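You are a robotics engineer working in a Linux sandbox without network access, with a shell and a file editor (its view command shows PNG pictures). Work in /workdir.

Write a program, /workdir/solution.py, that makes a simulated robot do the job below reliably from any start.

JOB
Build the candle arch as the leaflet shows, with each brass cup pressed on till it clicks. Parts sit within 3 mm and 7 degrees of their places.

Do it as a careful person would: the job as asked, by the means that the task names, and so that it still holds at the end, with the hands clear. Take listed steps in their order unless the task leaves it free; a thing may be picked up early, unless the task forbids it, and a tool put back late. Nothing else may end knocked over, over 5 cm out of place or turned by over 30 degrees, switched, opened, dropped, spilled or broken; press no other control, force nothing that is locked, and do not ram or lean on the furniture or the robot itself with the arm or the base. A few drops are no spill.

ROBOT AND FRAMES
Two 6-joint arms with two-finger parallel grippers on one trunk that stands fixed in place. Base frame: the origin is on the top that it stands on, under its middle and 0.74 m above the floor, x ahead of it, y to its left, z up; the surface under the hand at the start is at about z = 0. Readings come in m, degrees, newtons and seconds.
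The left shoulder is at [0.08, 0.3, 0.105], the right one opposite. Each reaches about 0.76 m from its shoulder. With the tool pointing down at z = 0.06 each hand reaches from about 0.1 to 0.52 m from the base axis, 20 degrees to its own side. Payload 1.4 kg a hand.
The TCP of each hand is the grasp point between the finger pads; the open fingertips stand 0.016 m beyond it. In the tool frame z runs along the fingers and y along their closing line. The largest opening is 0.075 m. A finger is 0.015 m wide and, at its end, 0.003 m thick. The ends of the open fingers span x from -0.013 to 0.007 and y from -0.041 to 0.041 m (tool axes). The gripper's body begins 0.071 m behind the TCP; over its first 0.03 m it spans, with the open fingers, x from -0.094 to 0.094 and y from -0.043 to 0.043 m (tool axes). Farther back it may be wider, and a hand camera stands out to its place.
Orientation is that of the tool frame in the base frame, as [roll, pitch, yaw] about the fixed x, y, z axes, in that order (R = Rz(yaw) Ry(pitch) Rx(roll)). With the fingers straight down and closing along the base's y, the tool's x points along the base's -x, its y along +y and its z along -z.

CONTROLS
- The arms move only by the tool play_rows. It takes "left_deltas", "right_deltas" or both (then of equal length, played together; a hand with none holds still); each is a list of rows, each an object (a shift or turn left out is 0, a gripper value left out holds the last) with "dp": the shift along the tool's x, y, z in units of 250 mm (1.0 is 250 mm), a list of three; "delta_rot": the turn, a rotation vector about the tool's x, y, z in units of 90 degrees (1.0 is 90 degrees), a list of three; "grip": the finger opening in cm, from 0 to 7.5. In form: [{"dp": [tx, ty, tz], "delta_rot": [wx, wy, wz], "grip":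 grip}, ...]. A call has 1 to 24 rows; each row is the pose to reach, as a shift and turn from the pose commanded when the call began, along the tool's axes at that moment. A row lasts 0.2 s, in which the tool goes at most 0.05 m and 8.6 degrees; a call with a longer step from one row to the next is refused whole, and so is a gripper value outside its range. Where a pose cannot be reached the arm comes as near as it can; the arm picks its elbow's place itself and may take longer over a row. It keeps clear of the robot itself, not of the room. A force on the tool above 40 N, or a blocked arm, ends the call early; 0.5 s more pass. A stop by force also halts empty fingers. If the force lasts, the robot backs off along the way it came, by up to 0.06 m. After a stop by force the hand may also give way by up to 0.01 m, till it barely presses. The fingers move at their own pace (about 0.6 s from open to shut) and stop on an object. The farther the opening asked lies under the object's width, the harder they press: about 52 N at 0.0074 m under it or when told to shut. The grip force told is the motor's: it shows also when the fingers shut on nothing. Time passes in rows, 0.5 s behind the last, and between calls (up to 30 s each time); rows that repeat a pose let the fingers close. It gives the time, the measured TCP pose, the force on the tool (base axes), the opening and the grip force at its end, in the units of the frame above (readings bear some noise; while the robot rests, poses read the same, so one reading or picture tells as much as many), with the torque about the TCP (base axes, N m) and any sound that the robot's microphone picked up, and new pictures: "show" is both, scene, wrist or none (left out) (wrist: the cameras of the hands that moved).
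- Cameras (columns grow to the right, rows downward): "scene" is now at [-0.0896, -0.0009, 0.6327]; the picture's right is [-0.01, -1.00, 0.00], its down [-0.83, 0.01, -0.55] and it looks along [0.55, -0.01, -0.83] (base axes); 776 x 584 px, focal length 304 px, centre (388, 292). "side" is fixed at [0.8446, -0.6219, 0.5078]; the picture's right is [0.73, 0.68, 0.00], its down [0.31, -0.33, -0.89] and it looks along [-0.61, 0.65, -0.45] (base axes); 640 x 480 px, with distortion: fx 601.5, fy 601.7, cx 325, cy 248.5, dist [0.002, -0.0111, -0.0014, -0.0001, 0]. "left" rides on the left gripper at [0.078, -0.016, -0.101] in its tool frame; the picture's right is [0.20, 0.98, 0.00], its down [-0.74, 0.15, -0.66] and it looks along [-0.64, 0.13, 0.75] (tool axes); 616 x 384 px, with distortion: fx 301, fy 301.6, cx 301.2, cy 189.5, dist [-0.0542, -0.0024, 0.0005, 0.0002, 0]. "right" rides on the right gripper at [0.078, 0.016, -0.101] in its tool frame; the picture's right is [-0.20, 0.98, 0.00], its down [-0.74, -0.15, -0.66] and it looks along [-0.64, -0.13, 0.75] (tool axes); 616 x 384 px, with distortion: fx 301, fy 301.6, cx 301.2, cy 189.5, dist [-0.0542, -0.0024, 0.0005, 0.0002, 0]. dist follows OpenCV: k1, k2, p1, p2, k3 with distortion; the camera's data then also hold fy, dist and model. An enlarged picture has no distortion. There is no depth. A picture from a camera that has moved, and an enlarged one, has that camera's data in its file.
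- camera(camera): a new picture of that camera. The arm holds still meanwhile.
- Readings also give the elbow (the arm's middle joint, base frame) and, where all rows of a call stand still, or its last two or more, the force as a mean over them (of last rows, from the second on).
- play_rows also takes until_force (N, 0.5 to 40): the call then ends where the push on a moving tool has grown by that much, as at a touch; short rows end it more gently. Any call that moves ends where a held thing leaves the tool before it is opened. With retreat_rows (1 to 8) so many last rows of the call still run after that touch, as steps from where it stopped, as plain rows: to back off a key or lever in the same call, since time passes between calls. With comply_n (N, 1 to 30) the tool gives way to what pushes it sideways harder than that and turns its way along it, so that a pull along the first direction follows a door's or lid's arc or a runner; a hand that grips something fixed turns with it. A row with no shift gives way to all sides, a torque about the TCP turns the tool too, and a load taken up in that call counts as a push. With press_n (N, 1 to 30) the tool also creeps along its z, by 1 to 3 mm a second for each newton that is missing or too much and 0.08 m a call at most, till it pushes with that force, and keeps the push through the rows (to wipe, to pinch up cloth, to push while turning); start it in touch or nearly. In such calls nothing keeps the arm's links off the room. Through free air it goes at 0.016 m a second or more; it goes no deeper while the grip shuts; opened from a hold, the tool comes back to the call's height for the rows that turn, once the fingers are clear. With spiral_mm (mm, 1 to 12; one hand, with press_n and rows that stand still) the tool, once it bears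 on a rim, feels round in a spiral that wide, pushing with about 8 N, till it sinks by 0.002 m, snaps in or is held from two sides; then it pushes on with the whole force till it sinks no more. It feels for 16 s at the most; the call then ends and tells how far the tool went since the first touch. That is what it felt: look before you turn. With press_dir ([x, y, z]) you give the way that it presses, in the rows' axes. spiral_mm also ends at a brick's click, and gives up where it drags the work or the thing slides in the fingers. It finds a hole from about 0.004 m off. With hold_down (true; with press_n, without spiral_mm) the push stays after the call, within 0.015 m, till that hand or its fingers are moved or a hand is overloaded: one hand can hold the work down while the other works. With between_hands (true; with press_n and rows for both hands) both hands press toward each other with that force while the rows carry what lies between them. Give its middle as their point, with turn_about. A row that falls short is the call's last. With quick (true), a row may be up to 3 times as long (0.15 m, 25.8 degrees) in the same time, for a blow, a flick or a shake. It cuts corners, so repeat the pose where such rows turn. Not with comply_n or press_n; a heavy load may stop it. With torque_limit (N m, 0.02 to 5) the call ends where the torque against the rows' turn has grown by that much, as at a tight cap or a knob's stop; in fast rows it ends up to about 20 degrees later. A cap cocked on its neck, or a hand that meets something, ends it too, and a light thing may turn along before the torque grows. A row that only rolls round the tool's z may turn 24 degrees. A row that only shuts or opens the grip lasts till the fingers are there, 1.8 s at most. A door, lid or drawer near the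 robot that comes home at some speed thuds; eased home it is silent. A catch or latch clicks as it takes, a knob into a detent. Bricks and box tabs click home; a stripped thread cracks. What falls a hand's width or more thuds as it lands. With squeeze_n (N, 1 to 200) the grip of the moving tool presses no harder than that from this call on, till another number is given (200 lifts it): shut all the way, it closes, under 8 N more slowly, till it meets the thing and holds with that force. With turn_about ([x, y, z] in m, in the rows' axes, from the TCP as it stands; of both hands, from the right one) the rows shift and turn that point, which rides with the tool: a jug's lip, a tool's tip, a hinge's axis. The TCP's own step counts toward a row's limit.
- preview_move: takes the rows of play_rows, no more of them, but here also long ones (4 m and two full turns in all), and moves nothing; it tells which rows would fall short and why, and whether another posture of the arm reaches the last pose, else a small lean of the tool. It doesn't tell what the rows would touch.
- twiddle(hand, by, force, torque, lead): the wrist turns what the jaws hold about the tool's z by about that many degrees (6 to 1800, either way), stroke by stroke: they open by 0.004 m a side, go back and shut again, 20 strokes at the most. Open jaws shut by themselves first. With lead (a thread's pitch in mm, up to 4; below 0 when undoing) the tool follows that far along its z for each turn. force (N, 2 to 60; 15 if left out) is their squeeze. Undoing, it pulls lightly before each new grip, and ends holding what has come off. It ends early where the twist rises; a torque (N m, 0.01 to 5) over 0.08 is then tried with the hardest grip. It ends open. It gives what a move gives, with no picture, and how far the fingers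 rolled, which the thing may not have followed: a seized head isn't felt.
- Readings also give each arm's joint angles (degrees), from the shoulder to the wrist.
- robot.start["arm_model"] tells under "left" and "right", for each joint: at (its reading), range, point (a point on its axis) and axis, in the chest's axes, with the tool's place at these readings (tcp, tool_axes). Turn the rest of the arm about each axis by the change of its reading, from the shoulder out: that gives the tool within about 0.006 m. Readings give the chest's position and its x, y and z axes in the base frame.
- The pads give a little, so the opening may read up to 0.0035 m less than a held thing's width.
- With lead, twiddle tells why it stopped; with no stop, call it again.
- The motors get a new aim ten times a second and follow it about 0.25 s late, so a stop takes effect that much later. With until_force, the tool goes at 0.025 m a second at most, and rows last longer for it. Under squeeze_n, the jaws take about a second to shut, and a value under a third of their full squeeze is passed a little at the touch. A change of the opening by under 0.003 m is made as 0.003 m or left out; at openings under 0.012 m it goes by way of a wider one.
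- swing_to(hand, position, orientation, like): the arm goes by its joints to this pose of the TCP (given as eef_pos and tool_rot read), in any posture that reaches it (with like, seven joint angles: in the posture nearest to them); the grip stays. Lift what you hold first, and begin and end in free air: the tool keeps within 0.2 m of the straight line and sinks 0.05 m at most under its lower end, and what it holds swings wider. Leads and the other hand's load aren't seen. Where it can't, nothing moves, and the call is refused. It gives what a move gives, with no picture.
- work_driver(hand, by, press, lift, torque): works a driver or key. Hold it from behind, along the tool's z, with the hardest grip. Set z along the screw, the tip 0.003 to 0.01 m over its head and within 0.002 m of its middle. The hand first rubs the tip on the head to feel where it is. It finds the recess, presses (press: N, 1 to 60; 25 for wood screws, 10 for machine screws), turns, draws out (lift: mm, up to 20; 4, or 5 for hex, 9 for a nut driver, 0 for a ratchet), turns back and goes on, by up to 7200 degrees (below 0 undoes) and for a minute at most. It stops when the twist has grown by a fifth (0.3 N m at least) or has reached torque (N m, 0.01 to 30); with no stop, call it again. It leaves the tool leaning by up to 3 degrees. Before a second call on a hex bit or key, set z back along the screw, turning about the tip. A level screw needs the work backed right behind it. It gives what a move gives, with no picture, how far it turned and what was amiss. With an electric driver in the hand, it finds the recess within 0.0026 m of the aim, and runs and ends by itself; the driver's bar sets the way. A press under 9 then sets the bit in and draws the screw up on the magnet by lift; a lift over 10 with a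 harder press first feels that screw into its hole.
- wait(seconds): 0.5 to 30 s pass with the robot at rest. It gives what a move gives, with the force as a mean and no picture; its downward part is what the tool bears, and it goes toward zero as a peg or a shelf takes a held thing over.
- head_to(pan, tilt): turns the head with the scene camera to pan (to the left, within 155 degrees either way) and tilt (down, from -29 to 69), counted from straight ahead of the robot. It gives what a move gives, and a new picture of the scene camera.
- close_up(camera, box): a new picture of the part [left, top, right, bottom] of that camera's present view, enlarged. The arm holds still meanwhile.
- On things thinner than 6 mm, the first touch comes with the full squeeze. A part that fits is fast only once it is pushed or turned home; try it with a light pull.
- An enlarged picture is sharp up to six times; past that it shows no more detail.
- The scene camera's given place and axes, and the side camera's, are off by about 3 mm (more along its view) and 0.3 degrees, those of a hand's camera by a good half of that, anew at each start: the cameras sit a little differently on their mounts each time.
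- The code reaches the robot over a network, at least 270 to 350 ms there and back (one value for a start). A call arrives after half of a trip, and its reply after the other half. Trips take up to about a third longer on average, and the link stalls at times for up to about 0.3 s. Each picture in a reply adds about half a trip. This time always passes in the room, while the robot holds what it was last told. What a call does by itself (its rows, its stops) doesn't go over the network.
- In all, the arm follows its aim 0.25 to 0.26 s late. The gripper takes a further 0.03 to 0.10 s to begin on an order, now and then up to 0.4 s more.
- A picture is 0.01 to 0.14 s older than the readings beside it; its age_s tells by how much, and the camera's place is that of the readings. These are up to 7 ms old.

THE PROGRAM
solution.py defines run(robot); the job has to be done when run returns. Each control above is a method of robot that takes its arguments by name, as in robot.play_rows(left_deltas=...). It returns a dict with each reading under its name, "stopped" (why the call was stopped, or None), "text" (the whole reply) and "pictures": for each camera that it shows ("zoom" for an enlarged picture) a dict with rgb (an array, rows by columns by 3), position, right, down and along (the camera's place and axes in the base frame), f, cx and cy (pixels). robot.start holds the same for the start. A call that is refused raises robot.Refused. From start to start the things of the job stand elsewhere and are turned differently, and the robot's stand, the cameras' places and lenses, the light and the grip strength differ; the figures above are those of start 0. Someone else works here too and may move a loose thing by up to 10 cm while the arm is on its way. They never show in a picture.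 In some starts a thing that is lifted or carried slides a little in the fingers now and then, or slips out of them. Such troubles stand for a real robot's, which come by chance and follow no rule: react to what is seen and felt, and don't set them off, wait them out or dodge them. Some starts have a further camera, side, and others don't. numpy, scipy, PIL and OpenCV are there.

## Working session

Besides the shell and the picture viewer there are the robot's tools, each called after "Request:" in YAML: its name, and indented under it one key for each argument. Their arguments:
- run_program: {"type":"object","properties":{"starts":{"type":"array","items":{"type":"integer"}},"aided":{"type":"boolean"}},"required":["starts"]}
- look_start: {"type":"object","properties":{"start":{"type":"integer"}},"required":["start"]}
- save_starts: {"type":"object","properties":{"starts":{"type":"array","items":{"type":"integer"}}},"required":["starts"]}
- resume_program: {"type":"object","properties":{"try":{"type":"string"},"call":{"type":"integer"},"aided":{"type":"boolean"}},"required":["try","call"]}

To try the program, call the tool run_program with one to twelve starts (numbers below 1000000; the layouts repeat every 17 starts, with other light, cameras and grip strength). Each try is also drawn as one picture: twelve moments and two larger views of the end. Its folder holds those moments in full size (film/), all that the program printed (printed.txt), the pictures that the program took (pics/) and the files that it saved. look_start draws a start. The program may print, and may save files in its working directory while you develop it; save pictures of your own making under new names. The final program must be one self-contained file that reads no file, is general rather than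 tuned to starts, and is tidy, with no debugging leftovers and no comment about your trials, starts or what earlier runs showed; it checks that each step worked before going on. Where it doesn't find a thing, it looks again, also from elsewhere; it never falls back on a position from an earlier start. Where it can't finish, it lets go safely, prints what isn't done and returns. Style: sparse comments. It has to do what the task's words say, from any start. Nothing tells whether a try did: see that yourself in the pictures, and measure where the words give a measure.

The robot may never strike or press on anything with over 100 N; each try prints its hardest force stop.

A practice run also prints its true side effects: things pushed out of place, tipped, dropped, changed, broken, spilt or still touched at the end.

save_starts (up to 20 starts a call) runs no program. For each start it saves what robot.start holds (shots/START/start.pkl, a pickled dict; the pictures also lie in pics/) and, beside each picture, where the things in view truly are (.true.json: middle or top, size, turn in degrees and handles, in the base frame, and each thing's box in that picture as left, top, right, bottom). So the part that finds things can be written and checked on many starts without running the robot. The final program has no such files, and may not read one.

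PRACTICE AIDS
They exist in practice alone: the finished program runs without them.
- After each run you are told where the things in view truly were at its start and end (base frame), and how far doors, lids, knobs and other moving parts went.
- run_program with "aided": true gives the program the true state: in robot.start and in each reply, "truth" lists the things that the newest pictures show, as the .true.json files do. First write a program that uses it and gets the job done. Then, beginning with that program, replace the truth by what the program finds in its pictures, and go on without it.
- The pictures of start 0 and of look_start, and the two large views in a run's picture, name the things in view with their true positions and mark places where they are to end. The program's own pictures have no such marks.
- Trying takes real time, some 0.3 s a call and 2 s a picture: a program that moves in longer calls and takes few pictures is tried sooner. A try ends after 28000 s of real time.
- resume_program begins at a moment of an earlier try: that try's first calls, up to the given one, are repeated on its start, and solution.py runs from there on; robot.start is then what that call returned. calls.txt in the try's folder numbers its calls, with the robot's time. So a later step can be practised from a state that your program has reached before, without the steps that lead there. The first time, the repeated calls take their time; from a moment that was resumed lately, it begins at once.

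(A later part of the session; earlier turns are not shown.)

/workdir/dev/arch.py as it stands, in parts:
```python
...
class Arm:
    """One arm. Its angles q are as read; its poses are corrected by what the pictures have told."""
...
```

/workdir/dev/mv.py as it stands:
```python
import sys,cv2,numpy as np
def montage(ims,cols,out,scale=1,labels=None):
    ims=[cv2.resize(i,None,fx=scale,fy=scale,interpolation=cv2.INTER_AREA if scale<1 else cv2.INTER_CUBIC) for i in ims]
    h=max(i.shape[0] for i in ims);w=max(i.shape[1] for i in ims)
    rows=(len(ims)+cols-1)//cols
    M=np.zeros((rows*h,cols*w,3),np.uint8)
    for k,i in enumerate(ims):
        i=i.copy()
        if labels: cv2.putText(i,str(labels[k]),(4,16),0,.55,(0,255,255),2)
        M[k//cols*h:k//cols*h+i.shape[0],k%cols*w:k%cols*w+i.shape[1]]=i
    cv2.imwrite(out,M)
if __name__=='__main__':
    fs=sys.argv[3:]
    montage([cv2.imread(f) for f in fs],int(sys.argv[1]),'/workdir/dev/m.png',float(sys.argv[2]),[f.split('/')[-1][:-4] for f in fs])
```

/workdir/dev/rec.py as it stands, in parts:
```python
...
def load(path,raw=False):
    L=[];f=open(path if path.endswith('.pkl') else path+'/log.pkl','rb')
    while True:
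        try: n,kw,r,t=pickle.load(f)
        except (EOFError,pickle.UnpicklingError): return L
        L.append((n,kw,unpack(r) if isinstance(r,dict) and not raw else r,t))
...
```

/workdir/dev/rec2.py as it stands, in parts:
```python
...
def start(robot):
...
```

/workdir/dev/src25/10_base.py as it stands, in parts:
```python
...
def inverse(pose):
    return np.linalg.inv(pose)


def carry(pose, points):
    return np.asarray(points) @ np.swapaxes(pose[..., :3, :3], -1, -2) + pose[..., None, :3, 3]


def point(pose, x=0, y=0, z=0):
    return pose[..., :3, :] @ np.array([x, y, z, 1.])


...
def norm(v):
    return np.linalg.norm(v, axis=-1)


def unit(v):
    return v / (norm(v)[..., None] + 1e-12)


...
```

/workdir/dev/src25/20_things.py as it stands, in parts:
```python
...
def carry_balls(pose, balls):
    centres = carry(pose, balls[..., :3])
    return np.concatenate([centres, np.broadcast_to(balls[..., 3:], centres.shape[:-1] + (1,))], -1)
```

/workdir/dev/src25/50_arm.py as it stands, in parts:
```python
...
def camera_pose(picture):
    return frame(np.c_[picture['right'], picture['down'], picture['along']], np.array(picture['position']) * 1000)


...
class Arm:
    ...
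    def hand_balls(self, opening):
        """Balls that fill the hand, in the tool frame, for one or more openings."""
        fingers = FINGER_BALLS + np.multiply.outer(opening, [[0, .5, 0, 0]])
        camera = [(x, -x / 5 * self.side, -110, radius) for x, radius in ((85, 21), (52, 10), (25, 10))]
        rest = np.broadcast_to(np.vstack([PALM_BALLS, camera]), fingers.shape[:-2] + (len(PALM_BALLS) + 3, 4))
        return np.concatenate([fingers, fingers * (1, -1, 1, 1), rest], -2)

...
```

```bash
cd /workdir && cat dev/src/80_job.py
```

```text
# ---------------------------------------------------------------- the job

NUDGES = np.array([(0, 0), (0, 0), (2.5, 0), (-2.5, 0), (0, 2), (0, -2)])


class Seat:
    """Where a part belongs: `depth` mm deep in the foot, or in the part of the seat below."""

    def __init__(self, shape, place, depth, below):
        self.shape, self.place, self.depth, self.below = shape, place, depth, below
        self.part, self.clicked, self.presses = None, False, 0

    @property
    def owner(self):
        return self.below.part if isinstance(self.below, Seat) else self.below

    @property
    def pose(self):
        return self.owner.pose @ self.place

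    @property
    def wants_press(self):
        return self.shape is CUP and not self.clicked and self.presses < 4

    def take(self, part):
        """Takes a part for its own, if that stands in it."""
        local = inverse(self.pose) @ part.pose
        askew = len(self.shape.spins) == 2 and abs(local[1, 0]) > .15
        if part.shape is self.shape and norm(point(local)[:2]) < 3 and abs(local[2, 3]) < 2.8 and lean(local) < 6 * DEG and not askew:
            part.put(self.place, wobble(.3, .3, 1.2, 0), self.owner)
            part.sunk, self.part = self.depth * (self.shape is not CUP), part


def seats_on(foot):
    """The seats in the leaflet's order."""
    plates = [Seat(shape, shift(x, y, FOOT_TOP - 14), 14, foot) for shape, (x, y) in zip((STAR, HEART, HEART), SLOTS)]
    columns = [Seat(shape, shift(x, y, FOOT_TOP - 16), 16, foot) for shape, (x, y) in zip((SHORT, SHORT, MEDIUM, MEDIUM, TALL), HOLES)]
    cups = [Seat(CUP, shift(z=seat.shape.height - 7), 7, seat) for seat in columns]
    return plates + columns + cups + [Seat(CANDLE, shift(z=SAUCER_TOP), 16.5, seat) for seat in cups]


def viewpoints(arm, target, wishes, things):
    """Joint angles for looking at the target from above all parts, near each wish of (bearing, tilt, roll)."""
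    bearing, tilt, roll, distance = grid(range(-100, 101, 10), range(-20, 46, 8), range(-40, 41, 10), range(200, 420, 25))
    x, y, _ = target - point(arm.home)
    sight = point(arm.eye) + distance[:, None] * (arm.eye[:3, :3] @ unit(np.array([0, -.3, 1])))
    tool = shift(*target) @ turn(Z, np.arctan2(y, x) + bearing * DEG) @ turn(Y, -tilt * DEG) @ turn(X, roll * DEG)
    tool = tool @ DOWN @ shift(*-sight.T)
    q, balls = arm.angles(tool), arm.hand_balls(OPEN)
    free = np.flatnonzero((arm.margin(q) > 4) & (carry(tool, balls[:, :3])[..., 2].min(1) > 145))
    free = free[arm.room(q[free], balls, things) > 35] if len(free) else free
    costs = [(bearing - b) ** 2 / 400 + ((tilt - t) ** 2 + (roll - r) ** 2) / 144 + (distance - 230) ** 2 / 1600 for b, t, r in wishes]
    return [q[k] for k in dict.fromkeys(free[cost[free].argmin()] for cost in costs if len(free))]


class Job:
    def __init__(self, robot):
        self.robot = robot
        self.arms = [Arm(robot, 'left', 1), Arm(robot, 'right', -1)]
        self.world = World(self.arms)
        self.foot = self.world.fixtures[FOOT]
        self.seats = seats_on(self.foot)
        self.head, self.scene = wobble(3.5, 5, .35, .35), None
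        self.calibrated, self.attempt = False, None

    def loose(self):
        seated = [seat.part for seat in self.seats]
        return [part for part in self.world.parts if part not in seated]

    def go(self, arm, q):
        for other in self.arms:
            if other is not arm:
                self.park(other)
        return travel(arm, q, self.world.obstacles())

    def approach(self, arm, tool, near):
        """Takes the arm near a pose for its tool. If the step fails, that pose will be shunned."""
        self.attempt, q = (arm, tool), arm.angles(near)
        if arm.margin(q) < -1 or not self.go(arm, q):
            raise Trouble(f'the {arm.hand} arm finds no free way')

    def park(self, arm):
        """Takes an arm out of the way, but with a load not off the table."""
        q = overhead([80 * DEG * arm.side]) if arm.load else arm.parked
        if not self.scene:
            arm.play(arm.paced(legs(arm.goal, overhead(arm.goal), q, q)))
        elif abs(arm.read - q).max() > 12 * DEG:
            travel(arm, q, self.world.obstacles(), anyway=True)

    # ------------------------------------------------------------ looking

    def head_view(self, picture):
        cover = self.world.robot + [limb for arm in self.arms for limb in arm.body]
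        return View(picture, np.eye(4), Unknown(0, 0, 3, .08 * DEG, .08 * DEG, 0), Body(camera_pose(picture), self.head), cover)

    def zoom(self, at, half):
        """The head camera's view around a place, enlarged."""
        half = half * self.scene.size / self.scene.size[0]
        middle = np.clip(self.scene.project([at])[0], half, self.scene.size - half)
        box = np.r_[middle - half, middle + half].astype(int).tolist()
        return self.head_view(self.robot.close_up(camera='scene', box=box)['pictures']['zoom'])

    def scan(self):
        """Finds the fixtures with the head camera, if need be from other angles. Gives enlarged views of the table."""
        for arm in self.arms:
            self.park(arm)
        tiles = []
        for pan, tilt in (0, 57), (25, 52), (-25, 52), (0, 62):
            self.scene = self.head_view(self.robot.head_to(pan=pan, tilt=tilt)['pictures']['scene'])
            tiles += [self.zoom((270, y, 20), .38 * self.scene.f) for y in (400, 0, -400)]
            self.world.find_fixtures(self.scene, tiles)
            if not pan and not self.world.lost():
                return tiles
        if self.foot in self.world.lost():
            raise Trouble('the foot cannot be found')
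        return tiles

    def hand_views(self, arm, target, wishes):
        arm.opening = OPEN
        return [arm.look() for q in viewpoints(arm, target, wishes, self.world.obstacles()) if self.go(arm, q)]

    def views_of(self, at, wishes):
        return self.hand_views(self.arms[int(at[1] < 0)], at, wishes)

    def survey(self):
        """Finds all things and how each arm's readings are off."""
        world, views = self.world, self.scan()
        marks = [thing for thing in world.fixtures.values() if thing.shape.flat and thing not in world.lost()]
        unknowns, fingers = [self.head] + [thing.error for thing in marks], []
        Fit(views, marks + world.parts, unknowns, world.things).refine(2, 1)
        for arm in self.arms:
            tray = min(marks[1:] or marks, key=lambda thing: norm(thing.middle - point(arm.home)))
            side = arm.side
            seen = self.hand_views(arm, tray.middle, [(70 * side, 5, 0), (0, 0, 0), (-70 * side, 5, 0)])
            seen += self.hand_views(arm, self.foot.middle, [(-70 * side, 5, -20), (0, 30, 0), (20, 0, 25), (75 * side, 5, 0)])
            seen = calibrate(arm, seen, marks + world.parts, world.things)
            if len(seen) < 3:
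                raise Trouble(f'the {arm.hand} camera does not show what is expected')
            views += seen
            unknowns += [unknown for view in seen for unknown in view.unknowns]
            fingers += [finger for view in seen for finger in view.cover[:2]]
        fit = Fit(views, marks + world.parts + fingers, unknowns, world.things).refine(3, 2, 1.2, .8)
        print('stock', np.round([fit.share(part) for part in world.parts], 2))  #dbg
        world.parts = [part for part in world.parts if not fit.denies(part) and part.parent in marks]
        self.calibrated = True
        self.search(views, sure=True)

    def review(self):
        """Checks that all things are where they are thought to be, and finds those that are not."""
        world, views = self.world, self.scan()

        def denied(part):
            fit = Fit(closest(views, part.middle), [part], [part.error], world.things).refine(2.5, 1.5)
            print('review', part.shape.name, part.middle.round(), [(round(fit.share(part, view), 2), len(fit.hits(part, view))) for view in fit.views])  #dbg
            return fit.denies(part)
        for part in world.parts[::-1]:
            if not part.parent:
                part.expect(wobble(1.5, 0, 0, 2))
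            if part.parent in world.lost():
                world.forget(part)
            elif all(other.parent is not part for other in world.parts) and denied(part):
                views += self.placed(self.views_of(part.middle, [(0, 0, 0)]))
                if denied(part):
                    world.forget(part)
        self.search(views, sure=False)

    def placed(self, views):
        """Corrects the poses of hand views by the fixtures in them."""
        marks = [thing for thing in self.world.fixtures.values() if thing.shape.flat]
        for view in views:
            Fit([view], marks, [view.parent.error], self.world.things).refine(4, 2, 1)
        return views

    def search(self, views, sure):
        """Finds the missing parts, looking closer at doubtful ones, and all over the table if need be."""
        world, sweep = self.world, [np.array([x, y, 15.]) for y in (-480, -240, 0, 240, 480) for x in (150, 420)]
        self.vacate()
        known, looked, views = list(world.parts), [], views + [self.scene]
        for _ in range(5):
            doubtful = self.find(views)
            doubtful += [part.middle for part in world.parts if part not in known and not sure or world.surplus(part)]
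            targets = [at for k, at in enumerate(doubtful) if all(norm(at - other) > 30 for other in looked + doubtful[:k])]
            wishes = [(-45, 0, 0), (45, 0, 0)]
            if not targets and world.missing():
                targets, sweep, wishes = sweep, [], [(0, 0, 0)]
            print('search: missing', [shape.name for shape in world.missing()], 'looks at', np.round(targets).tolist())  #dbg
            if not targets:
                return
            for at in sorted(targets, key=lambda at: at[1]):
                views += self.placed(self.views_of(at, wishes))
            looked += targets if len(wishes) > 1 else []
            for part in world.parts:
                if world.surplus(part) or part not in known and any(norm(part.middle - at) < 30 for at in targets):
                    world.forget(part)
            self.vacate()
        self.find(views)

    def vacate(self):
        """Empties the seats whose parts are gone, and those on top of them."""
        for seat in self.seats:
            if seat.part not in self.world.parts or seat.owner is None:
                self.world.forget(seat.part)
                seat.part = None

    def find(self, views):
        """Adds the missing parts that the views show, to their seats if they stand in them. Gives the doubtful places."""
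        for seat in self.seats:
            if seat.owner and not seat.part:
                self.world.find_seated(views, seat)
                for part in self.loose():
                    seat.take(part)
        return self.world.find_loose(views)

    def align(self, arm, at, part=None, errors=()):
        """Fits a part and what stands around a place to a view from the hand and one from the head.

        The part is sought with the first of the errors; with the second only if that fits clearly better.
        """
        world, views = self.world, [arm.look(), self.zoom(at, 72)]
        things = [thing for thing in world.things if thing is not part and thing.shape.colour != 'other'
                  and norm(thing.middle - at) < 100 + thing.shape.size]
        for thing in things:
            if not thing.parent:
                thing.expect(wobble(1.5, 0, 0, .4))
        unknowns = [arm.posture.error, views[1].error] + [unknown for thing in things for unknown in thing.unknowns]
        Fit(views, things, unknowns, world.things + [part] * bool(part)).refine(4, 2.5)
        if part:
            body, (near, far) = arm.hold if part is arm.load else part, errors
            body.expect(near)
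            fit = Fit(views, [part], [near], world.things).refine(4, 2.5, 1.5, 1)
            close, in_both = fit.share(), all(len(fit.hits(view=view)) > 15 for view in views)
            body.error = far
            wide = Fit(views, [part], [far], world.things).search(5, 2.5).refine(3, 2, 1.5, 1).share()
            print('  near', round(close, 2), (near.value / (1, 1, 1, DEG, DEG, DEG)).round(1), 'far', round(wide, 2), (far.value / (1, 1, 1, DEG, DEG, DEG)).round(1))  #dbg
            if wide < close + (.05 if in_both else .2):
                body.error = near
            things, unknowns = things + [part], unknowns + [body.error]
        fit = Fit(views, things, unknowns, world.things).refine(1.5, 1, .7)
        if hasattr(self.robot, 'snap'): self.robot.snap(self, arm, fit, part)  #dbg
        if part and part.shape in COLUMNS:
            other = Thing(part.shape, part.local @ REVERSED[part.shape], parent=part.parent, sunk=max(0, part.sunk - 9))
            pegs = Fit(views, [other], [], [thing for thing in world.things if thing is not part]).refine(1).share(colour='beech')
            if pegs > max(.45, fit.share(part, colour='beech') + .15):
                part.put(other.base, parent=part.parent)
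                raise Trouble('a column is the other way round')
        return fit

    def check_hold(self, arm, at):
        """Sees how the held part sits in the fingers, also after it has slid."""
        spin = .8 * DEG * (len(arm.load.shape.spins) == 2)
        return self.align(arm, at, arm.load, (Unknown(2, .6, 2.5, .8 * DEG, 3 * DEG, spin), Unknown(3.5, .6, 7, .8 * DEG, 10 * DEG, spin)))

    # ------------------------------------------------------------ handling

    def seize(self, arm, part, tool, width, back):
        """Shuts the fingers on a part. Gives the tool's pose for that, as the last look has it."""
        name, grasp, arm.width, arm.back = part.shape.name, inverse(part.pose) @ tool, width, back
        spares = np.linspace(SPARE / 2, SPARE, 4)
        q = arm.angles(tool @ shift(z=[[0], [-back / 2]]))
        room = arm.room(np.repeat(q, 4, 1), arm.hand_balls(width + spares), self.world.obstacles(part)).min(0)
        arm.opening = width + spares[(np.minimum(room, spares / 2) + spares / 100).argmax()]
        self.approach(arm, tool, tool @ shift(z=-back))
        before = part.middle  #dbg
        if part in self.loose():
            spin = len(part.shape.spins) == 2 or lean(part.pose) > .15
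            fit = self.align(arm, part.middle, part, (wobble(1.5, .5, 1, 3 * spin), wobble(6, 1, 3, 12 * spin)))
        else:
            fit = self.align(arm, part.middle)
        print('seize', name, part.middle.round(1), 'moved', (part.middle - before).round(1), 'share', [round(fit.share(part, view), 2) for view in fit.views], 'q', (arm.read / DEG).round(), 'open', arm.opening - width)  #dbg
        if fit.denies(part):
            self.world.forget(part)
            raise Trouble(f'the {name} is not where it was')
        tool = part.pose @ grasp
        arm.settle(tool @ shift(z=-back), 1.5)
        # The joints' friction can feel like a touch, but not twice in a row.
        if all(arm.glide(tool @ shift(z=-6), 5, until_force=16) and norm(offset(arm.tool, tool)[:3]) > 11 for _ in range(2)):
            raise Trouble(f'the fingers met something on the way to the {name}')
        arm.settle(tool, 1.2)
        reached = arm.tool
        arm.grip(0)
        print('  gap', round(arm.gap, 1), 'miss', point(inverse(reached) @ tool).round(1), 'force', arm.force)  #dbg
        if abs(arm.gap + 1.6 - width) > 2.5:
            self.world.forget(part)
            raise Trouble(f'the fingers missed the {name}')
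        return point(inverse(reached) @ tool)

    def pick(self, arm, part, grasps, g, tool):
        x, _, z = self.seize(arm, part, tool, grasps.width[g], grasps.back[g])
        self.world.forget(part)
        pinch = Body(shift(x, 0, z) @ inverse(grasps.tool[g]) @ grasps.pinch[g], parent=arm.posture)
        arm.hold = Body(np.eye(4), parent=pinch)
        arm.load = Thing(part.shape, inverse(grasps.pinch[g]), parent=arm.hold)
        arm.rise(LIFT)

    def let_go(self, arm):
        """Opens the fingers and draws them back."""
        arm.load = None
        arm.grip(arm.width + 4)
        arm.grip(arm.width + SPARE)
        arm.rebase()
        away = arm.tool @ shift(z=-arm.back)
        if arm.margin(arm.angles(away)) > -1:
            arm.glide(away)
        else:
            arm.rise(LIFT)

    def leave(self, arm, pose, sunk=0):
        """Lets go of the held part, and sees how it has come to rest near that pose."""
        part = Thing(arm.load.shape, pose, sunk=sunk)
        self.world.parts.append(part)
        self.let_go(arm)
        spin = len(part.shape.spins) == 2 or lean(pose) > .15
        fit = self.align(arm, part.middle, part, (wobble(1, 1.5, 2, 2 * spin), wobble(3, 4, 6, 8 * spin)))
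        print('  left', [round(fit.share(part, view), 2) for view in fit.views], round(fit.share(part, colour='beech'), 2), (part.error.value / (1, 1, 1, DEG, DEG, DEG)).round(1), 'foot', self.foot.error.value[:2].round(1))  #dbg
        if fit.denies(part):
            self.world.forget(part)
            raise Trouble(f'the {part.shape.name} did not stay where it was put')
        if part.shape in COLUMNS and sunk:
            def support(shape):
                column = Thing(shape, part.pose, sunk=sunk)
                others = [thing for thing in self.world.things if thing is not part]
                return (Fit(fit.views, [column], [], others).refine(1).hits() - .3).sum() + 8 * (shape is part.shape)
            print('  lengths', [round(support(shape)) for shape in COLUMNS])  #dbg
            part.shape = max(COLUMNS, key=support)
        return part

    def insert(self, arm, seat, spin):
        name = seat.shape.name

        def over(height, ahead=0, aside=0):
            sight = turn(Z, heading(inverse(seat.pose) @ arm.tool @ arm.eye, Z))
            return seat.pose @ shift(*point(sight, ahead, aside, height)) @ spin @ inverse(arm.in_hand)

        def height():
            return point(inverse(seat.pose) @ arm.tool @ arm.in_hand)[2]

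        def aim():
            fit = self.check_hold(arm, point(seat.pose, z=seat.depth + 20))
            print('aim', name, 'share', [[round(fit.share(t, view), 2) for view in fit.views] for t in (arm.load, seat.owner, self.foot)], 'hold', (arm.hold.error.value / (1, 1, 1, DEG, DEG, DEG)).round(1), 'foot', self.foot.error.value[:2].round(1), 'at', point(inverse(seat.pose) @ arm.tool @ arm.in_hand).round(1), 'q', (arm.read / DEG).round())  #dbg
            for thing in (seat.owner, arm.load):
                if fit.denies(thing):
                    raise Trouble(f'the {thing.shape.name} is not where it was')
            q = arm.angles(np.array([over(0), over(seat.depth)]))
            if arm.margin(q).min() < -.5 or arm.room(q, arm.hand_balls(arm.width), self.world.obstacles()).min() < -3:
                raise Trouble(f'the {name} sits badly in the fingers')

        def lower(goal, force, pace=1.5):
            stopped = arm.glide(raised(arm.frames(arm.goal)[-1], goal - height()), pace, until_force=force)
            print('  lowered', goal, force, stopped, point(inverse(seat.pose) @ arm.tool @ arm.in_hand).round(1), arm.force)  #dbg
            return stopped

        def goes_in(attempt):
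            arm.rebase()
            if seat.shape is CUP:
                for _ in range(3):
                    if height() < 3.5 or lower(1, 3.5 + .7 * attempt, 1):
                        break
                return height() < 5.2
            for force in (5, 9):
                if height() > seat.depth - 4:
                    lower(seat.depth - 7, force)
            for force in (7, 10):
                if seat.depth - 4 > height() > 1.5:
                    lower(-4, force, 2.5)
            return height() < 6
        self.approach(arm, over(0), over(LIFT))
        aim()
        for attempt, nudge in enumerate(NUDGES * (.6 if seat.shape is CUP else 1)):
            arm.settle(over(seat.depth + 9), 1.2)
            aim()
            arm.settle(over(seat.depth + 3, *nudge), .7)
            print('  above', point(inverse(seat.pose) @ arm.tool @ arm.in_hand).round(1), arm.force)  #dbg
            if goes_in(attempt):
                break
            arm.rise(seat.depth + 9 - height())
        else:
            raise Trouble(f'the {name} does not go in')
        seat.clicked, seat.presses, arm.clicked = False, 0, False
        part = self.leave(arm, seat.pose @ spin, seat.depth * (seat.shape is not CUP))
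        seat.take(part)
        if not seat.part:
            self.world.forget(part)
            raise Trouble(f'the {name} does not sit right')
        seat.clicked = arm.clicked

    def fasten(self, seat):
        """Grips a cup on its peg, with the fingertips just over its saucer, and presses until it clicks."""
        grasps = Grasps(self.world, self.arms, CUP)
        costs, tools = grasps.table(seat.part.pose, seat.part)
        costs[:, grasps.pinch[:, 2, 3] < SAUCER_TOP] = np.inf
        a, g = np.unravel_index(costs.argmin(), costs.shape)
        if not np.isfinite(costs[a, g]):
            raise Trouble('a cup is out of reach')
        arm, tips = self.arms[a], carry(grasps.tool[g], FINGER_ENDS)[:, 2].min()
        arm.clicked = False
        try:
            self.seize(arm, seat.part, raised(tools[a, g], SAUCER_TOP + 3.2 - tips), grasps.width[g], grasps.back[g])
            start = arm.tool
            for force in range(12, 61, 6):
                if arm.clicked or abs(arm.force[2]) > 33 + 4 * seat.presses or norm(offset(start, arm.tool)[:2]) > 6:
                    break
                arm.press(force, point(seat.pose))
                print('  press', force, offset(start, arm.tool)[:3].round(1), arm.force)  #dbg
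            arm.press(0, point(seat.pose))
            self.let_go(arm)
        finally:
            seat.clicked, seat.presses = arm.clicked, seat.presses + 1
        if seat.wants_press:
            raise Trouble('a cup did not click')

    def put_down(self, arm, pose):
        tool = pose @ inverse(arm.in_hand)
        height = next((height for height in (100, 70) if arm.margin(arm.angles(raised(tool, height))) > 1), LIFT)
        self.approach(arm, tool, raised(tool, height))
        seen = not self.check_hold(arm, point(raised(pose, height), z=20)).denies(arm.load)
        tool = pose @ inverse(arm.in_hand)
        if arm.margin(arm.angles(tool)) < -1:
            raise Trouble(f'the {arm.load.shape.name} sits badly in the fingers')
        if not arm.glide(raised(tool, 10 if seen else LIFT), 5, until_force=14):
            arm.glide(raised(tool, -6), 1.5, until_force=4)
        print('put down', (offset(pose, arm.tool @ arm.in_hand) / (1, 1, 1, DEG, DEG, DEG)).round(1), point(pose).round(), round(lean(pose) / DEG), arm.force)  #dbg
        return self.leave(arm, pose)

    def move(self, parts, seat=None):
        """Brings the handiest of the parts into the seat, or else to a free spot."""
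        grasps = Grasps(self.world, self.arms, parts[0].shape)
        goal = seat and seat.pose
        planner = Planner(grasps, goal)
        for _ in range(4):
            costs, tools = zip(*(grasps.table(part.pose, part) for part in parts))
            k, a, g, direct, pose = planner.best(np.array(costs))
            self.pick(self.arms[a], parts[k], grasps, g, tools[k][a, g])
            if direct:
                return self.insert(self.arms[a], seat, inverse(goal) @ pose)
            parts = [self.put_down(self.arms[a], pose)]
            if not seat:
                return
        raise Trouble(f'the {seat.shape.name} cannot be gripped as its seat needs')

    def free_hands(self):
        """Lifts the hands clear, and puts down what they still hold."""
        reading = self.robot.wait(seconds=1.5)
        for arm in self.arms:
            arm.reading = reading
            arm.rebase()
            if arm.load and arm.gap < arm.width - 6:
                arm.load = None
            if not arm.load and not arm.opening:
                arm.grip(arm.gap + SPARE)
            if self.scene and arm.tool[2, 3] < 220 and abs(arm.read[0]) < 120 * DEG:
                arm.rise(LIFT)
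        for a, arm in enumerate(self.arms):
            if arm.load:
                self.scan()
                grasps = Grasps(self.world, self.arms, arm.load.shape)
                grasps.only(inverse(arm.in_hand), arm.width, arm.back)
                first = np.where(np.arange(2) == a, 0, np.inf)[None, :, None]
                self.put_down(arm, Planner(grasps, None).best(first)[-1])

    def assemble(self):
        for seat in self.seats:
            if not seat.part:
                for part in self.loose():
                    if (abs(point(inverse(self.foot.pose), *part.middle)[:2]) < FOOT.solids[0][1][:2]).all():
                        self.move([part], seat if part.shape is seat.shape and not seat.part else None)
            if not seat.part:
                parts = [part for part in self.loose() if part.shape is seat.shape]
                if not parts:
                    raise Trouble(f'a {seat.shape.name} cannot be found')
                self.move(parts, seat)
            if seat.wants_press:
                self.fasten(seat)

    def left_to_do(self):
        return [f'{"pressing" if seat.part else "placing"} a {seat.shape.name}' for seat in self.seats
                if not seat.part or seat.shape is CUP and not seat.clicked]

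    def build(self):
        """Works on, with a fresh look after each trouble, until the arch is seen complete or nothing gets any further."""
        left, setbacks = len(self.seats), 0
        for _ in range(40):
            try:
                self.free_hands()
                self.review() if self.calibrated else self.survey()
                if all(seat.part and not seat.wants_press for seat in self.seats):
                    return
                self.assemble()
            except (Trouble, ValueError, self.robot.Refused) as trouble:
                print(f'Trying again: {trouble}.')
                if self.attempt:
                    self.attempt[0].failures.append(self.attempt[1])
            before, left, self.attempt = left, len(self.left_to_do()), None
            setbacks = 0 if left < before else setbacks + 1
            if setbacks == 12:
                return

    def finish(self):
        """Leaves both hands empty and out of the way."""
        with suppress(Trouble):
            self.free_hands()
        for arm in self.arms:
            if arm.load:
                with suppress(Trouble):
                    arm.rebase()
                    arm.glide(raised(arm.tool, -carry(arm.tool @ arm.in_hand, arm.load.shape.points)[:, 2].min()), 5, until_force=6)
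            with suppress(Trouble):
                if arm.load:
                    self.let_go(arm)
                self.park(arm)


def run(robot):
    job = Job(robot)
    job.build()
    job.finish()
    print('Not done: ' + ', '.join(job.left_to_do()) if job.left_to_do() else 'The candle arch is built.')
```

```bash
cd /workdir && cat dev/t_a.py dev/t_b.py dev/t_plan.py dev/replay.py; grep -n "PALM\b\|def finger\|FINGERS\|CAMERAS" -A3 dev/src/20_things.py | head -60
```

```text
from replay import *
def go(run,n,ns):
    job,args=state(run,n)
    arm,at,part,errs=args;A.print=lambda *a:None
    fit=job.align(*args);h=arm.hand
    print('zero',arm.zero.value/DEG,'stand',arm.stand.error.value/K6,part.middle)
    L=job.robot.L
    for n in ns:
        r=L[n][2];arm.reading=r
        print(n,'tool',point(arm.tool),'z',arm.tool[:3,2],'x',arm.tool[:3,0],r[h+'_wrist_force'],r[h+'_wrist_torque'],(r['stopped'] or '')[:20])
        b=carry_balls(arm.tool,arm.hand_balls(arm.gap));k=np.argsort(b[:,2]-b[:,3])[:3];print('  low',[(arm.hand_balls(arm.gap)[i].round().tolist(),float(round(b[i,2]-b[i,3],1))) for i in k])
        print('  room',arm.room(arm.read[None],arm.hand_balls(arm.gap),job.world.obstacles(part)), 'part',clearance(b[None],[part]))
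go('042_start299',190,(193,194,195))
go('042_start299',212,(215,216,217,218))
go('041_start277',679,(682,683))
# pick head zooms in which the gripper is seen along its y axis; draw the balls
from replay import *
import glob
A.print=lambda *a:None
best=[]
for run in ('042_start305','042_start302','042_start290'):
    for n in dumps(run):
        job,args=pickle.load(open(f'/workdir/runs/{run}/st/{n:04d}_align.pkl','rb'))[0],None
        x=pickle.load(open(f'/workdir/runs/{run}/st/{n:04d}_align.pkl','rb'));arm=x[1];t=arm.tool
        ray=unit(point(t)-arm.head);best.append((abs(ray@t[:3,1]),run,n,arm.hand))
best.sort(reverse=True);print(best[:8])
from tools import *
import pickle
SH={s.name:s for s in [FOOT,WOOD_TRAY,CANDLE_TRAY,LEAFLET,BASKET,*KIT]}
class Fake: pass
for s in sys.argv[1:]:
    R=Fake();R.start=pickle.load(open(f'shots/{s}/start.pkl','rb'));arms=[Arm(R,h,k) for h,k in(('left',1),('right',-1))];W=World(arms)
    T,C=pickle.load(open(f'dev/world{s}.pkl','rb'))
    for a in arms: a.zero.value,a.stand.error.value=C[a.hand]
    for n,p,k in T:
        t=Thing(SH[n],p,sunk=k)
        if SH[n] in KIT: W.parts.append(t)
        else: W.fixtures[SH[n]]=t
    F=W.fixtures[FOOT].pose;cols=[SHORT,SHORT,MEDIUM,MEDIUM,TALL]
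    seats=[(sh,F@shift(x,y,12)) for sh,(x,y) in zip([STAR,HEART,HEART]+cols,SLOTS+HOLES)]
    seats+=[(CUP,p@shift(z=sh.height-7)) for sh,p in seats[3:]];seats+=[(CANDLE,p@shift(z=10.5)) for sh,p in seats[8:]]
    loose=list(W.parts);print('START',s);t00=time.time();A.print=lambda *a:None
    for sh,goal in seats:
        c=[p for p in loose if p.shape is sh]
        if not c: W.parts.append(Thing(sh,goal));continue
        out=sh.name[:6]+':'
        while True:
            t0=time.time();P=Planner(W,arms,sh,goal);tb=[P.tables(p.pose,p) for p in c];first=np.array([[x[0] for x in t] for t in tb])
            try: k,a,g,stop,tool=P.best(first)
            except Trouble as e: out+=f' FAIL seat {point(goal).round()} {[c.min() for c,_ in P.seat]} pick {first.min((1,2))}';stop=None;k=0;break
            stop=tool@inverse(P.grasps.tool[g]) if stop else None;tot=(first+P.onward()[0]).min();q0=arms[a].angles(tb[k][a][1][g])/DEG;q1=arms[a].angles(tool)/DEG
            tl=P.grasps.tool[g];phi=np.arctan2(np.hypot(tl[0,2],tl[1,2]),-tl[2,2])/DEG
            out+=f' [{arms[a].hand[0]} c{tot:.0f} h{P.grasps.pinch[g][2,3]:.0f} phi{phi:.0f} j56 {q0[4]:.0f},{q0[5]:.0f}>{q1[4]:.0f},{q1[5]:.0f}'+(f' via {point(stop).round()[:2]} {lean(stop)/DEG:.0f}' if stop is not None else '')+f' {time.time()-t0:.1f}s]'
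            if stop is None: break
            c[k].put(stop);c=[c[k]]
        c[k].put(goal);loose.remove(c[k])
        if 'via' in out or 'FAIL' in out or tot>9: print('  ',out)
    print('   total',round(time.time()-t00))
# state(run,n): the job as dumped before call n+1, with a robot that replays the logged replies from there on
from tools import *
import pickle,rec,rec2
LOGS={}
class Replay:
    class Refused(Exception): pass
    def __init__(s,L,n): s.L,s.n=L,n
    def __getattr__(s,name):
        if name=='snap' or name.startswith('__'): raise AttributeError
        def call(**kw):
            s.n+=1;n,k,r,t=s.L[s.n];assert n==name,(n,name,s.n);r=rec.unpack(r);s.truth=r.get('truth');return r
        return call
def state(run,n,tag='align'):
    run=f'/workdir/runs/{run}'
    if run not in LOGS: LOGS[run]=load(run,raw=True)
    job,*args=pickle.load(open(f'{run}/st/{n:04d}_{tag}.pkl','rb'))
    job.robot=Replay(LOGS[run],n)
    for a in job.arms: a.robot=job.robot
    return job,args
def dumps(run,tag='align'):
    return sorted(int(f.split('/')[-1][:4]) for f in glob.glob(f'/workdir/runs/{run}/st/*_{tag}.pkl'))
110:PALM = Shape('palm', 'robot', [block(-42, 0, 102, 120, -60, -110)])
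111:CAMERAS = {side: Shape('camera', 'robot', [block(86, -17 * side, 34, 30, -127, -93), np.vstack([
112-    block(0, 0, 12, 12, -122, -110), block(80, -16 * side, 12, 12, -115, -103)])]) for side in (1, -1)}
113-FINGER_CUTS = [[(x, y, z) for x in (back, 8.1) for y in (inner, outer)] for z, inner, outer, back in (
114-    (13.6, -.45, 1.75, -3.9), (1.6, -.25, 3.9, -15.8), (-13.9, .55, 6.7, -29.5), (-48, 3.4, 21, -63), (-57, 3.2, 24, -69))]
115:FINGERS = {side: Shape('finger', 'robot', [np.vstack(FINGER_CUTS[k:k + 3]) * (1, side, 1) for k in range(3)]) for side in (1, -1)}
116-
117-
118-# ---------------------------------------------------------------- things
```

```bash
cd /workdir/dev && export OMP_NUM_THREADS=1 OPENBLAS_NUM_THREADS=1 && python3 t_a.py 2>&1 | tail -40; cat ../start0/pics/000_side.json | head -40; sed -n 95,112p src/20_things.py
```

```text
zero [ 0.03  0.85  0.28  3.48 -0.49 -2.09] stand [21.47  0.32 -1.28  0.28  0.05  0.  ] [172.18 439.14   5.56]
193 tool [137.5  474.6   39.17] z [ 0.5  -0.5  -0.71] x [ 0.51 -0.5   0.7 ] [0.5, 1.0, -0.9] [-0.01, 0.0, -0.02] 
  low [([-6.0, -28.0, 14.0, 2.0], 23.4), ([-6.0, 28.0, 14.0, 2.0], 23.6), ([-80.0, -29.0, -83.0, 18.0], 24.0)]
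  room [40.] part [21.3]
194 tool [145.8 466.9  30.3] z [ 0.5  -0.49 -0.71] x [ 0.51 -0.49  0.7 ] [-0.1, -1.3, 1.0] [0.02, 0.02, 0.01] stopped in row 6 (le
  low [([-6.0, -28.0, 14.0, 2.0], 14.4), ([-6.0, 28.0, 14.0, 2.0], 14.8), ([-80.0, -29.0, -83.0, 18.0], 15.2)]
  room [28.74] part [8.2]
195 tool [146.   466.75  30.34] z [ 0.5  -0.49 -0.71] x [ 0.51 -0.49  0.7 ] [0.5, -2.0, 2.8] [0.27, 0.15, 0.1] stopped in row 3 (le
  low [([-6.0, -28.0, 14.0, 2.0], 14.6), ([-80.0, -29.0, -83.0, 18.0], 14.7), ([-6.0, 28.0, 14.0, 2.0], 14.8)]
  room [29.1] part [7.94]
zero [ 0.03  0.85  0.28  3.48 -0.49 -2.09] stand [21.47  0.32 -1.28  0.28  0.05  0.  ] [172.48 439.03   5.89]
215 tool [137.68 475.18  39.93] z [ 0.5  -0.49 -0.72] x [ 0.51 -0.5   0.7 ] [0.0, -1.2, 0.4] [0.01, -0.02, 0.02] 
  low [([-6.0, -28.0, 14.0, 2.0], 24.2), ([-6.0, 28.0, 14.0, 2.0], 24.2), ([-80.0, -29.0, -83.0, 18.0], 25.8)]
  room [40.] part [21.58]
216 tool [138.04 473.45  41.4 ] z [ 0.5  -0.49 -0.71] x [ 0.51 -0.5   0.7 ] [-0.3, 0.0, -0.6] [0.01, 0.01, 0.02] 
  low [([-6.0, -28.0, 14.0, 2.0], 25.6), ([-6.0, 28.0, 14.0, 2.0], 25.8), ([-80.0, -29.0, -83.0, 18.0], 26.6)]
  room [40.] part [21.91]
217 tool [148.   463.73  30.31] z [ 0.5  -0.5  -0.71] x [ 0.51 -0.5   0.7 ] [0.4, -1.2, 0.1] [-0.03, 0.01, 0.0] stopped in row 6 (le
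  low [([-6.0, -28.0, 14.0, 2.0], 14.5), ([-6.0, 28.0, 14.0, 2.0], 14.8), ([-80.0, -29.0, -83.0, 18.0], 15.2)]
  room [28.93] part [7.03]
218 tool [148.86 463.67  30.81] z [ 0.5  -0.5  -0.71] x [ 0.51 -0.5   0.7 ] [0.9, 0.4, 0.7] [-0.05, 0.0, 0.0] stopped in row 3 (le
  low [([-6.0, -28.0, 14.0, 2.0], 15.0), ([-6.0, 28.0, 14.0, 2.0], 15.3), ([-80.0, -29.0, -83.0, 18.0], 15.3)]
  room [30.02] part [6.57]
zero [-0.02  0.62  0.18  1.74 -0.92  5.89] stand [ 6.59 -1.86 -0.72  0.01  0.24 -0.  ] [166.11  63.03   5.54]
682 tool [193.53  34.2   47.11] z [-0.34  0.38 -0.86] x [-0.57  0.64  0.51] [0.9, -0.6, -0.4] [-0.03, 0.02, 0.06] 
  low [([-6.0, 28.0, 14.0, 2.0], 30.2), ([-6.0, -28.0, 14.0, 2.0], 30.4), ([0.0, 28.0, 14.0, 2.0], 33.0)]
  room [28.94] part [22.68]
683 tool [188.32  41.21  29.55] z [-0.33  0.38 -0.87] x [-0.58  0.65  0.5 ] [-0.5, -1.2, 3.7] [-0.15, -0.39, -0.1] stopped in row 6 (ri
  low [([-6.0, -28.0, 14.0, 2.0], 12.7), ([-6.0, 28.0, 14.0, 2.0], 12.8), ([0.0, -28.0, 14.0, 2.0], 15.4)]
  room [16.77] part [5.05]
{"position": [0.8446, -0.6219, 0.5078], "right": [0.7294, 0.6841, 0.0], "down": [0.3059, -0.3262, -0.8944], "along": [-0.6119, 0.6524, -0.4472], "f": 601.5, "cx": 325.0, "cy": 248.5, "fy": 601.7, "dist": [0.002, -0.0111, -0.0014, -0.0001, 0], "model": "radial", "age_s": 0.051}    piece for x, y in PLATE_HOLDERS for piece in (block(x, y, 28, 24, 8, 21), ('hole', block(x, y, 18, 14, 21)))], SLAB)
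CANDLE_TRAY = Shape('candle tray', 'slate', [
    piece for x, y in CANDLE_HOLDERS for piece in (block(x, y, 32, 32, 8, 25), ('hole', turned((11, 25), x=x, y=y)))] + [
    ('beech', turned((4, 8), (4, 14), (3, 15), x=x, y=y)) for x, y in CUP_PEGS], SLAB)
STOCK = {WOOD_TRAY: list(zip((HEART, STAR, HEART, TALL), PLATE_HOLDERS + COLUMN_HOLDERS)),
         CANDLE_TRAY: [(CANDLE, holder) for holder in CANDLE_HOLDERS]}

LEAFLET_LEAN = turn(Y, 32 * DEG)
LEAFLET = Shape('leaflet', 'other', [block(14, 0, 36, 435, -4, 150, 308)])
BASKET = Shape('basket', 'other', [block(0, 0, 274, 178, 0, 80), block(0, 0, 210, 130, 80, 108)])
POLE = Shape('pole', 'robot', [turned((25, 0), (25, 320)), turned((55, -10), (55, 40))])
PLINTH = Shape('plinth', 'robot', [turned((42, 0), (42, 145)), block(0, 0, 76, 204, 0, 6)])
UPPER_ARM = Shape('upper arm', 'robot', [block(0, 0, 76, 76, -30, 130, 300)])
FOREARM = Shape('forearm', 'robot', [block(125, 0, 320, 76, 20, 100)])
WRIST = Shape('wrist', 'robot', [block(20, 0, 120, 76, -80, 80)])
PALM = Shape('palm', 'robot', [block(-42, 0, 102, 120, -60, -110)])
CAMERAS = {side: Shape('camera', 'robot', [block(86, -17 * side, 34, 30, -127, -93), np.vstack([
    block(0, 0, 12, 12, -122, -110), block(80, -16 * side, 12, 12, -115, -103)])]) for side in (1, -1)}
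```

View /workdir/start0/pics/000_side.png

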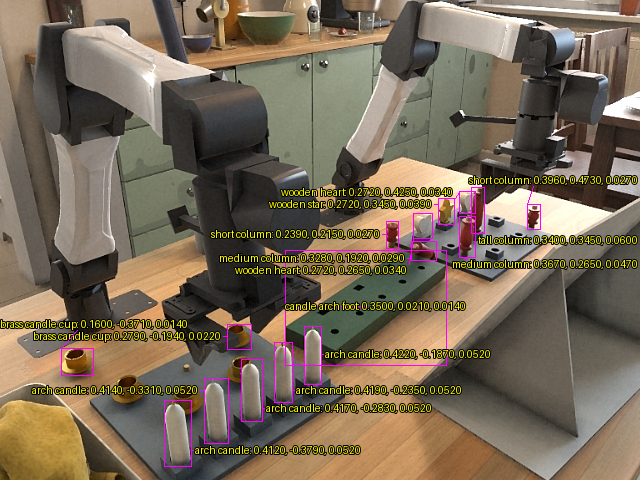

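```bash
cd /workdir/dev && export OMP_NUM_THREADS=1 OPENBLAS_NUM_THREADS=1 && cat > t_c.py <<'E'
from tools import *
import pickle,cv2,os
class Fake: pass
tiles=[]
for s in range(17):
    st=pickle.load(open(f'/workdir/shots/{s}/start.pkl','rb'))
    if 'side' not in st['pictures']: continue
    p=st['pictures']['side'];R=Fake();R.start=st
    for h,k in(('left',1),('right',-1)):
        a=Arm(R,h,k);t=a.tool;C=camera_pose(p)
        ray=unit(point(t)-point(C));d=norm(point(t)-point(C))
        print(s,h,round(abs(ray@t[:3,1]),2),round(d))
E
python3 t_c.py
```

```text
0 left 0.85 1086
0 right 0.48 667
1 left 0.57 756
1 right 0.86 1196
2 left 0.93 1299
2 right 0.48 775
3 left 0.74 1540
3 right 0.86 2015
4 left 0.64 1165
4 right 0.83 1610
5 left 0.44 898
5 right 0.79 1274
6 left 0.78 2142
6 right 0.61 1386
7 left 0.69 721
7 right 0.96 1379
8 left 0.54 1195
8 right 0.77 1592
9 left 0.88 2066
9 right 0.68 1506
10 left 0.39 871
10 right 0.76 1228
11 left 0.97 1322
11 right 0.81 552
12 left 0.26 837
12 right 0.85 1216
13 left 0.68 1607
13 right 0.82 2059
14 left 0.56 1225
14 right 0.78 1631
15 left 0.95 1674
15 right 0.72 1041
16 left 0.66 642
16 right 0.95 1309
```

```bash
cd /workdir/dev && export OMP_NUM_THREADS=1 OPENBLAS_NUM_THREADS=1 && cat > t_c.py <<'E'
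from tools import *
import pickle,cv2,os
class Fake: pass
tiles=[]
for s,h in ((11,'right'),(7,'left'),(16,'left'),(0,'right')):
    st=pickle.load(open(f'/workdir/shots/{s}/start.pkl','rb'))
    p=st['pictures']['side'];R=Fake();R.start=st
    a=Arm(R,h,1 if h=='left' else -1);t=a.tool;C=camera_pose(p)
    b=carry_balls(t,a.hand_balls(75));c=carry(inverse(C),b[:,:3]);uv=c[:,:2]/c[:,2:]*p['f']+(p['cx'],p['cy']);r=b[:,3]*p['f']/c[:,2]
    mid=carry(inverse(C),carry(t,np.array([[-30,0,-50.]])))[0];m=mid[:2]/mid[2]*p['f']+(p['cx'],p['cy']);half=110*p['f']/mid[2];k=250/half
    M=np.array([[k,0,250-k*m[0]],[0,k,250-k*m[1]]])
    im=cv2.warpAffine((255*(p['rgb']/255.)**.6).astype(np.uint8),M,(500,500),flags=cv2.INTER_CUBIC);o=im.copy()
    for (u,v),rr in zip(uv,r): cv2.circle(o,(int(k*u+M[0,2]),int(k*v+M[1,2])),int(rr*k),(0,255,0),1)
    tiles.append(np.vstack([im,o]))
cv2.imwrite('m.png',np.hstack(tiles)[...,::-1])
E
python3 t_c.py
```

```text
(no output)
```

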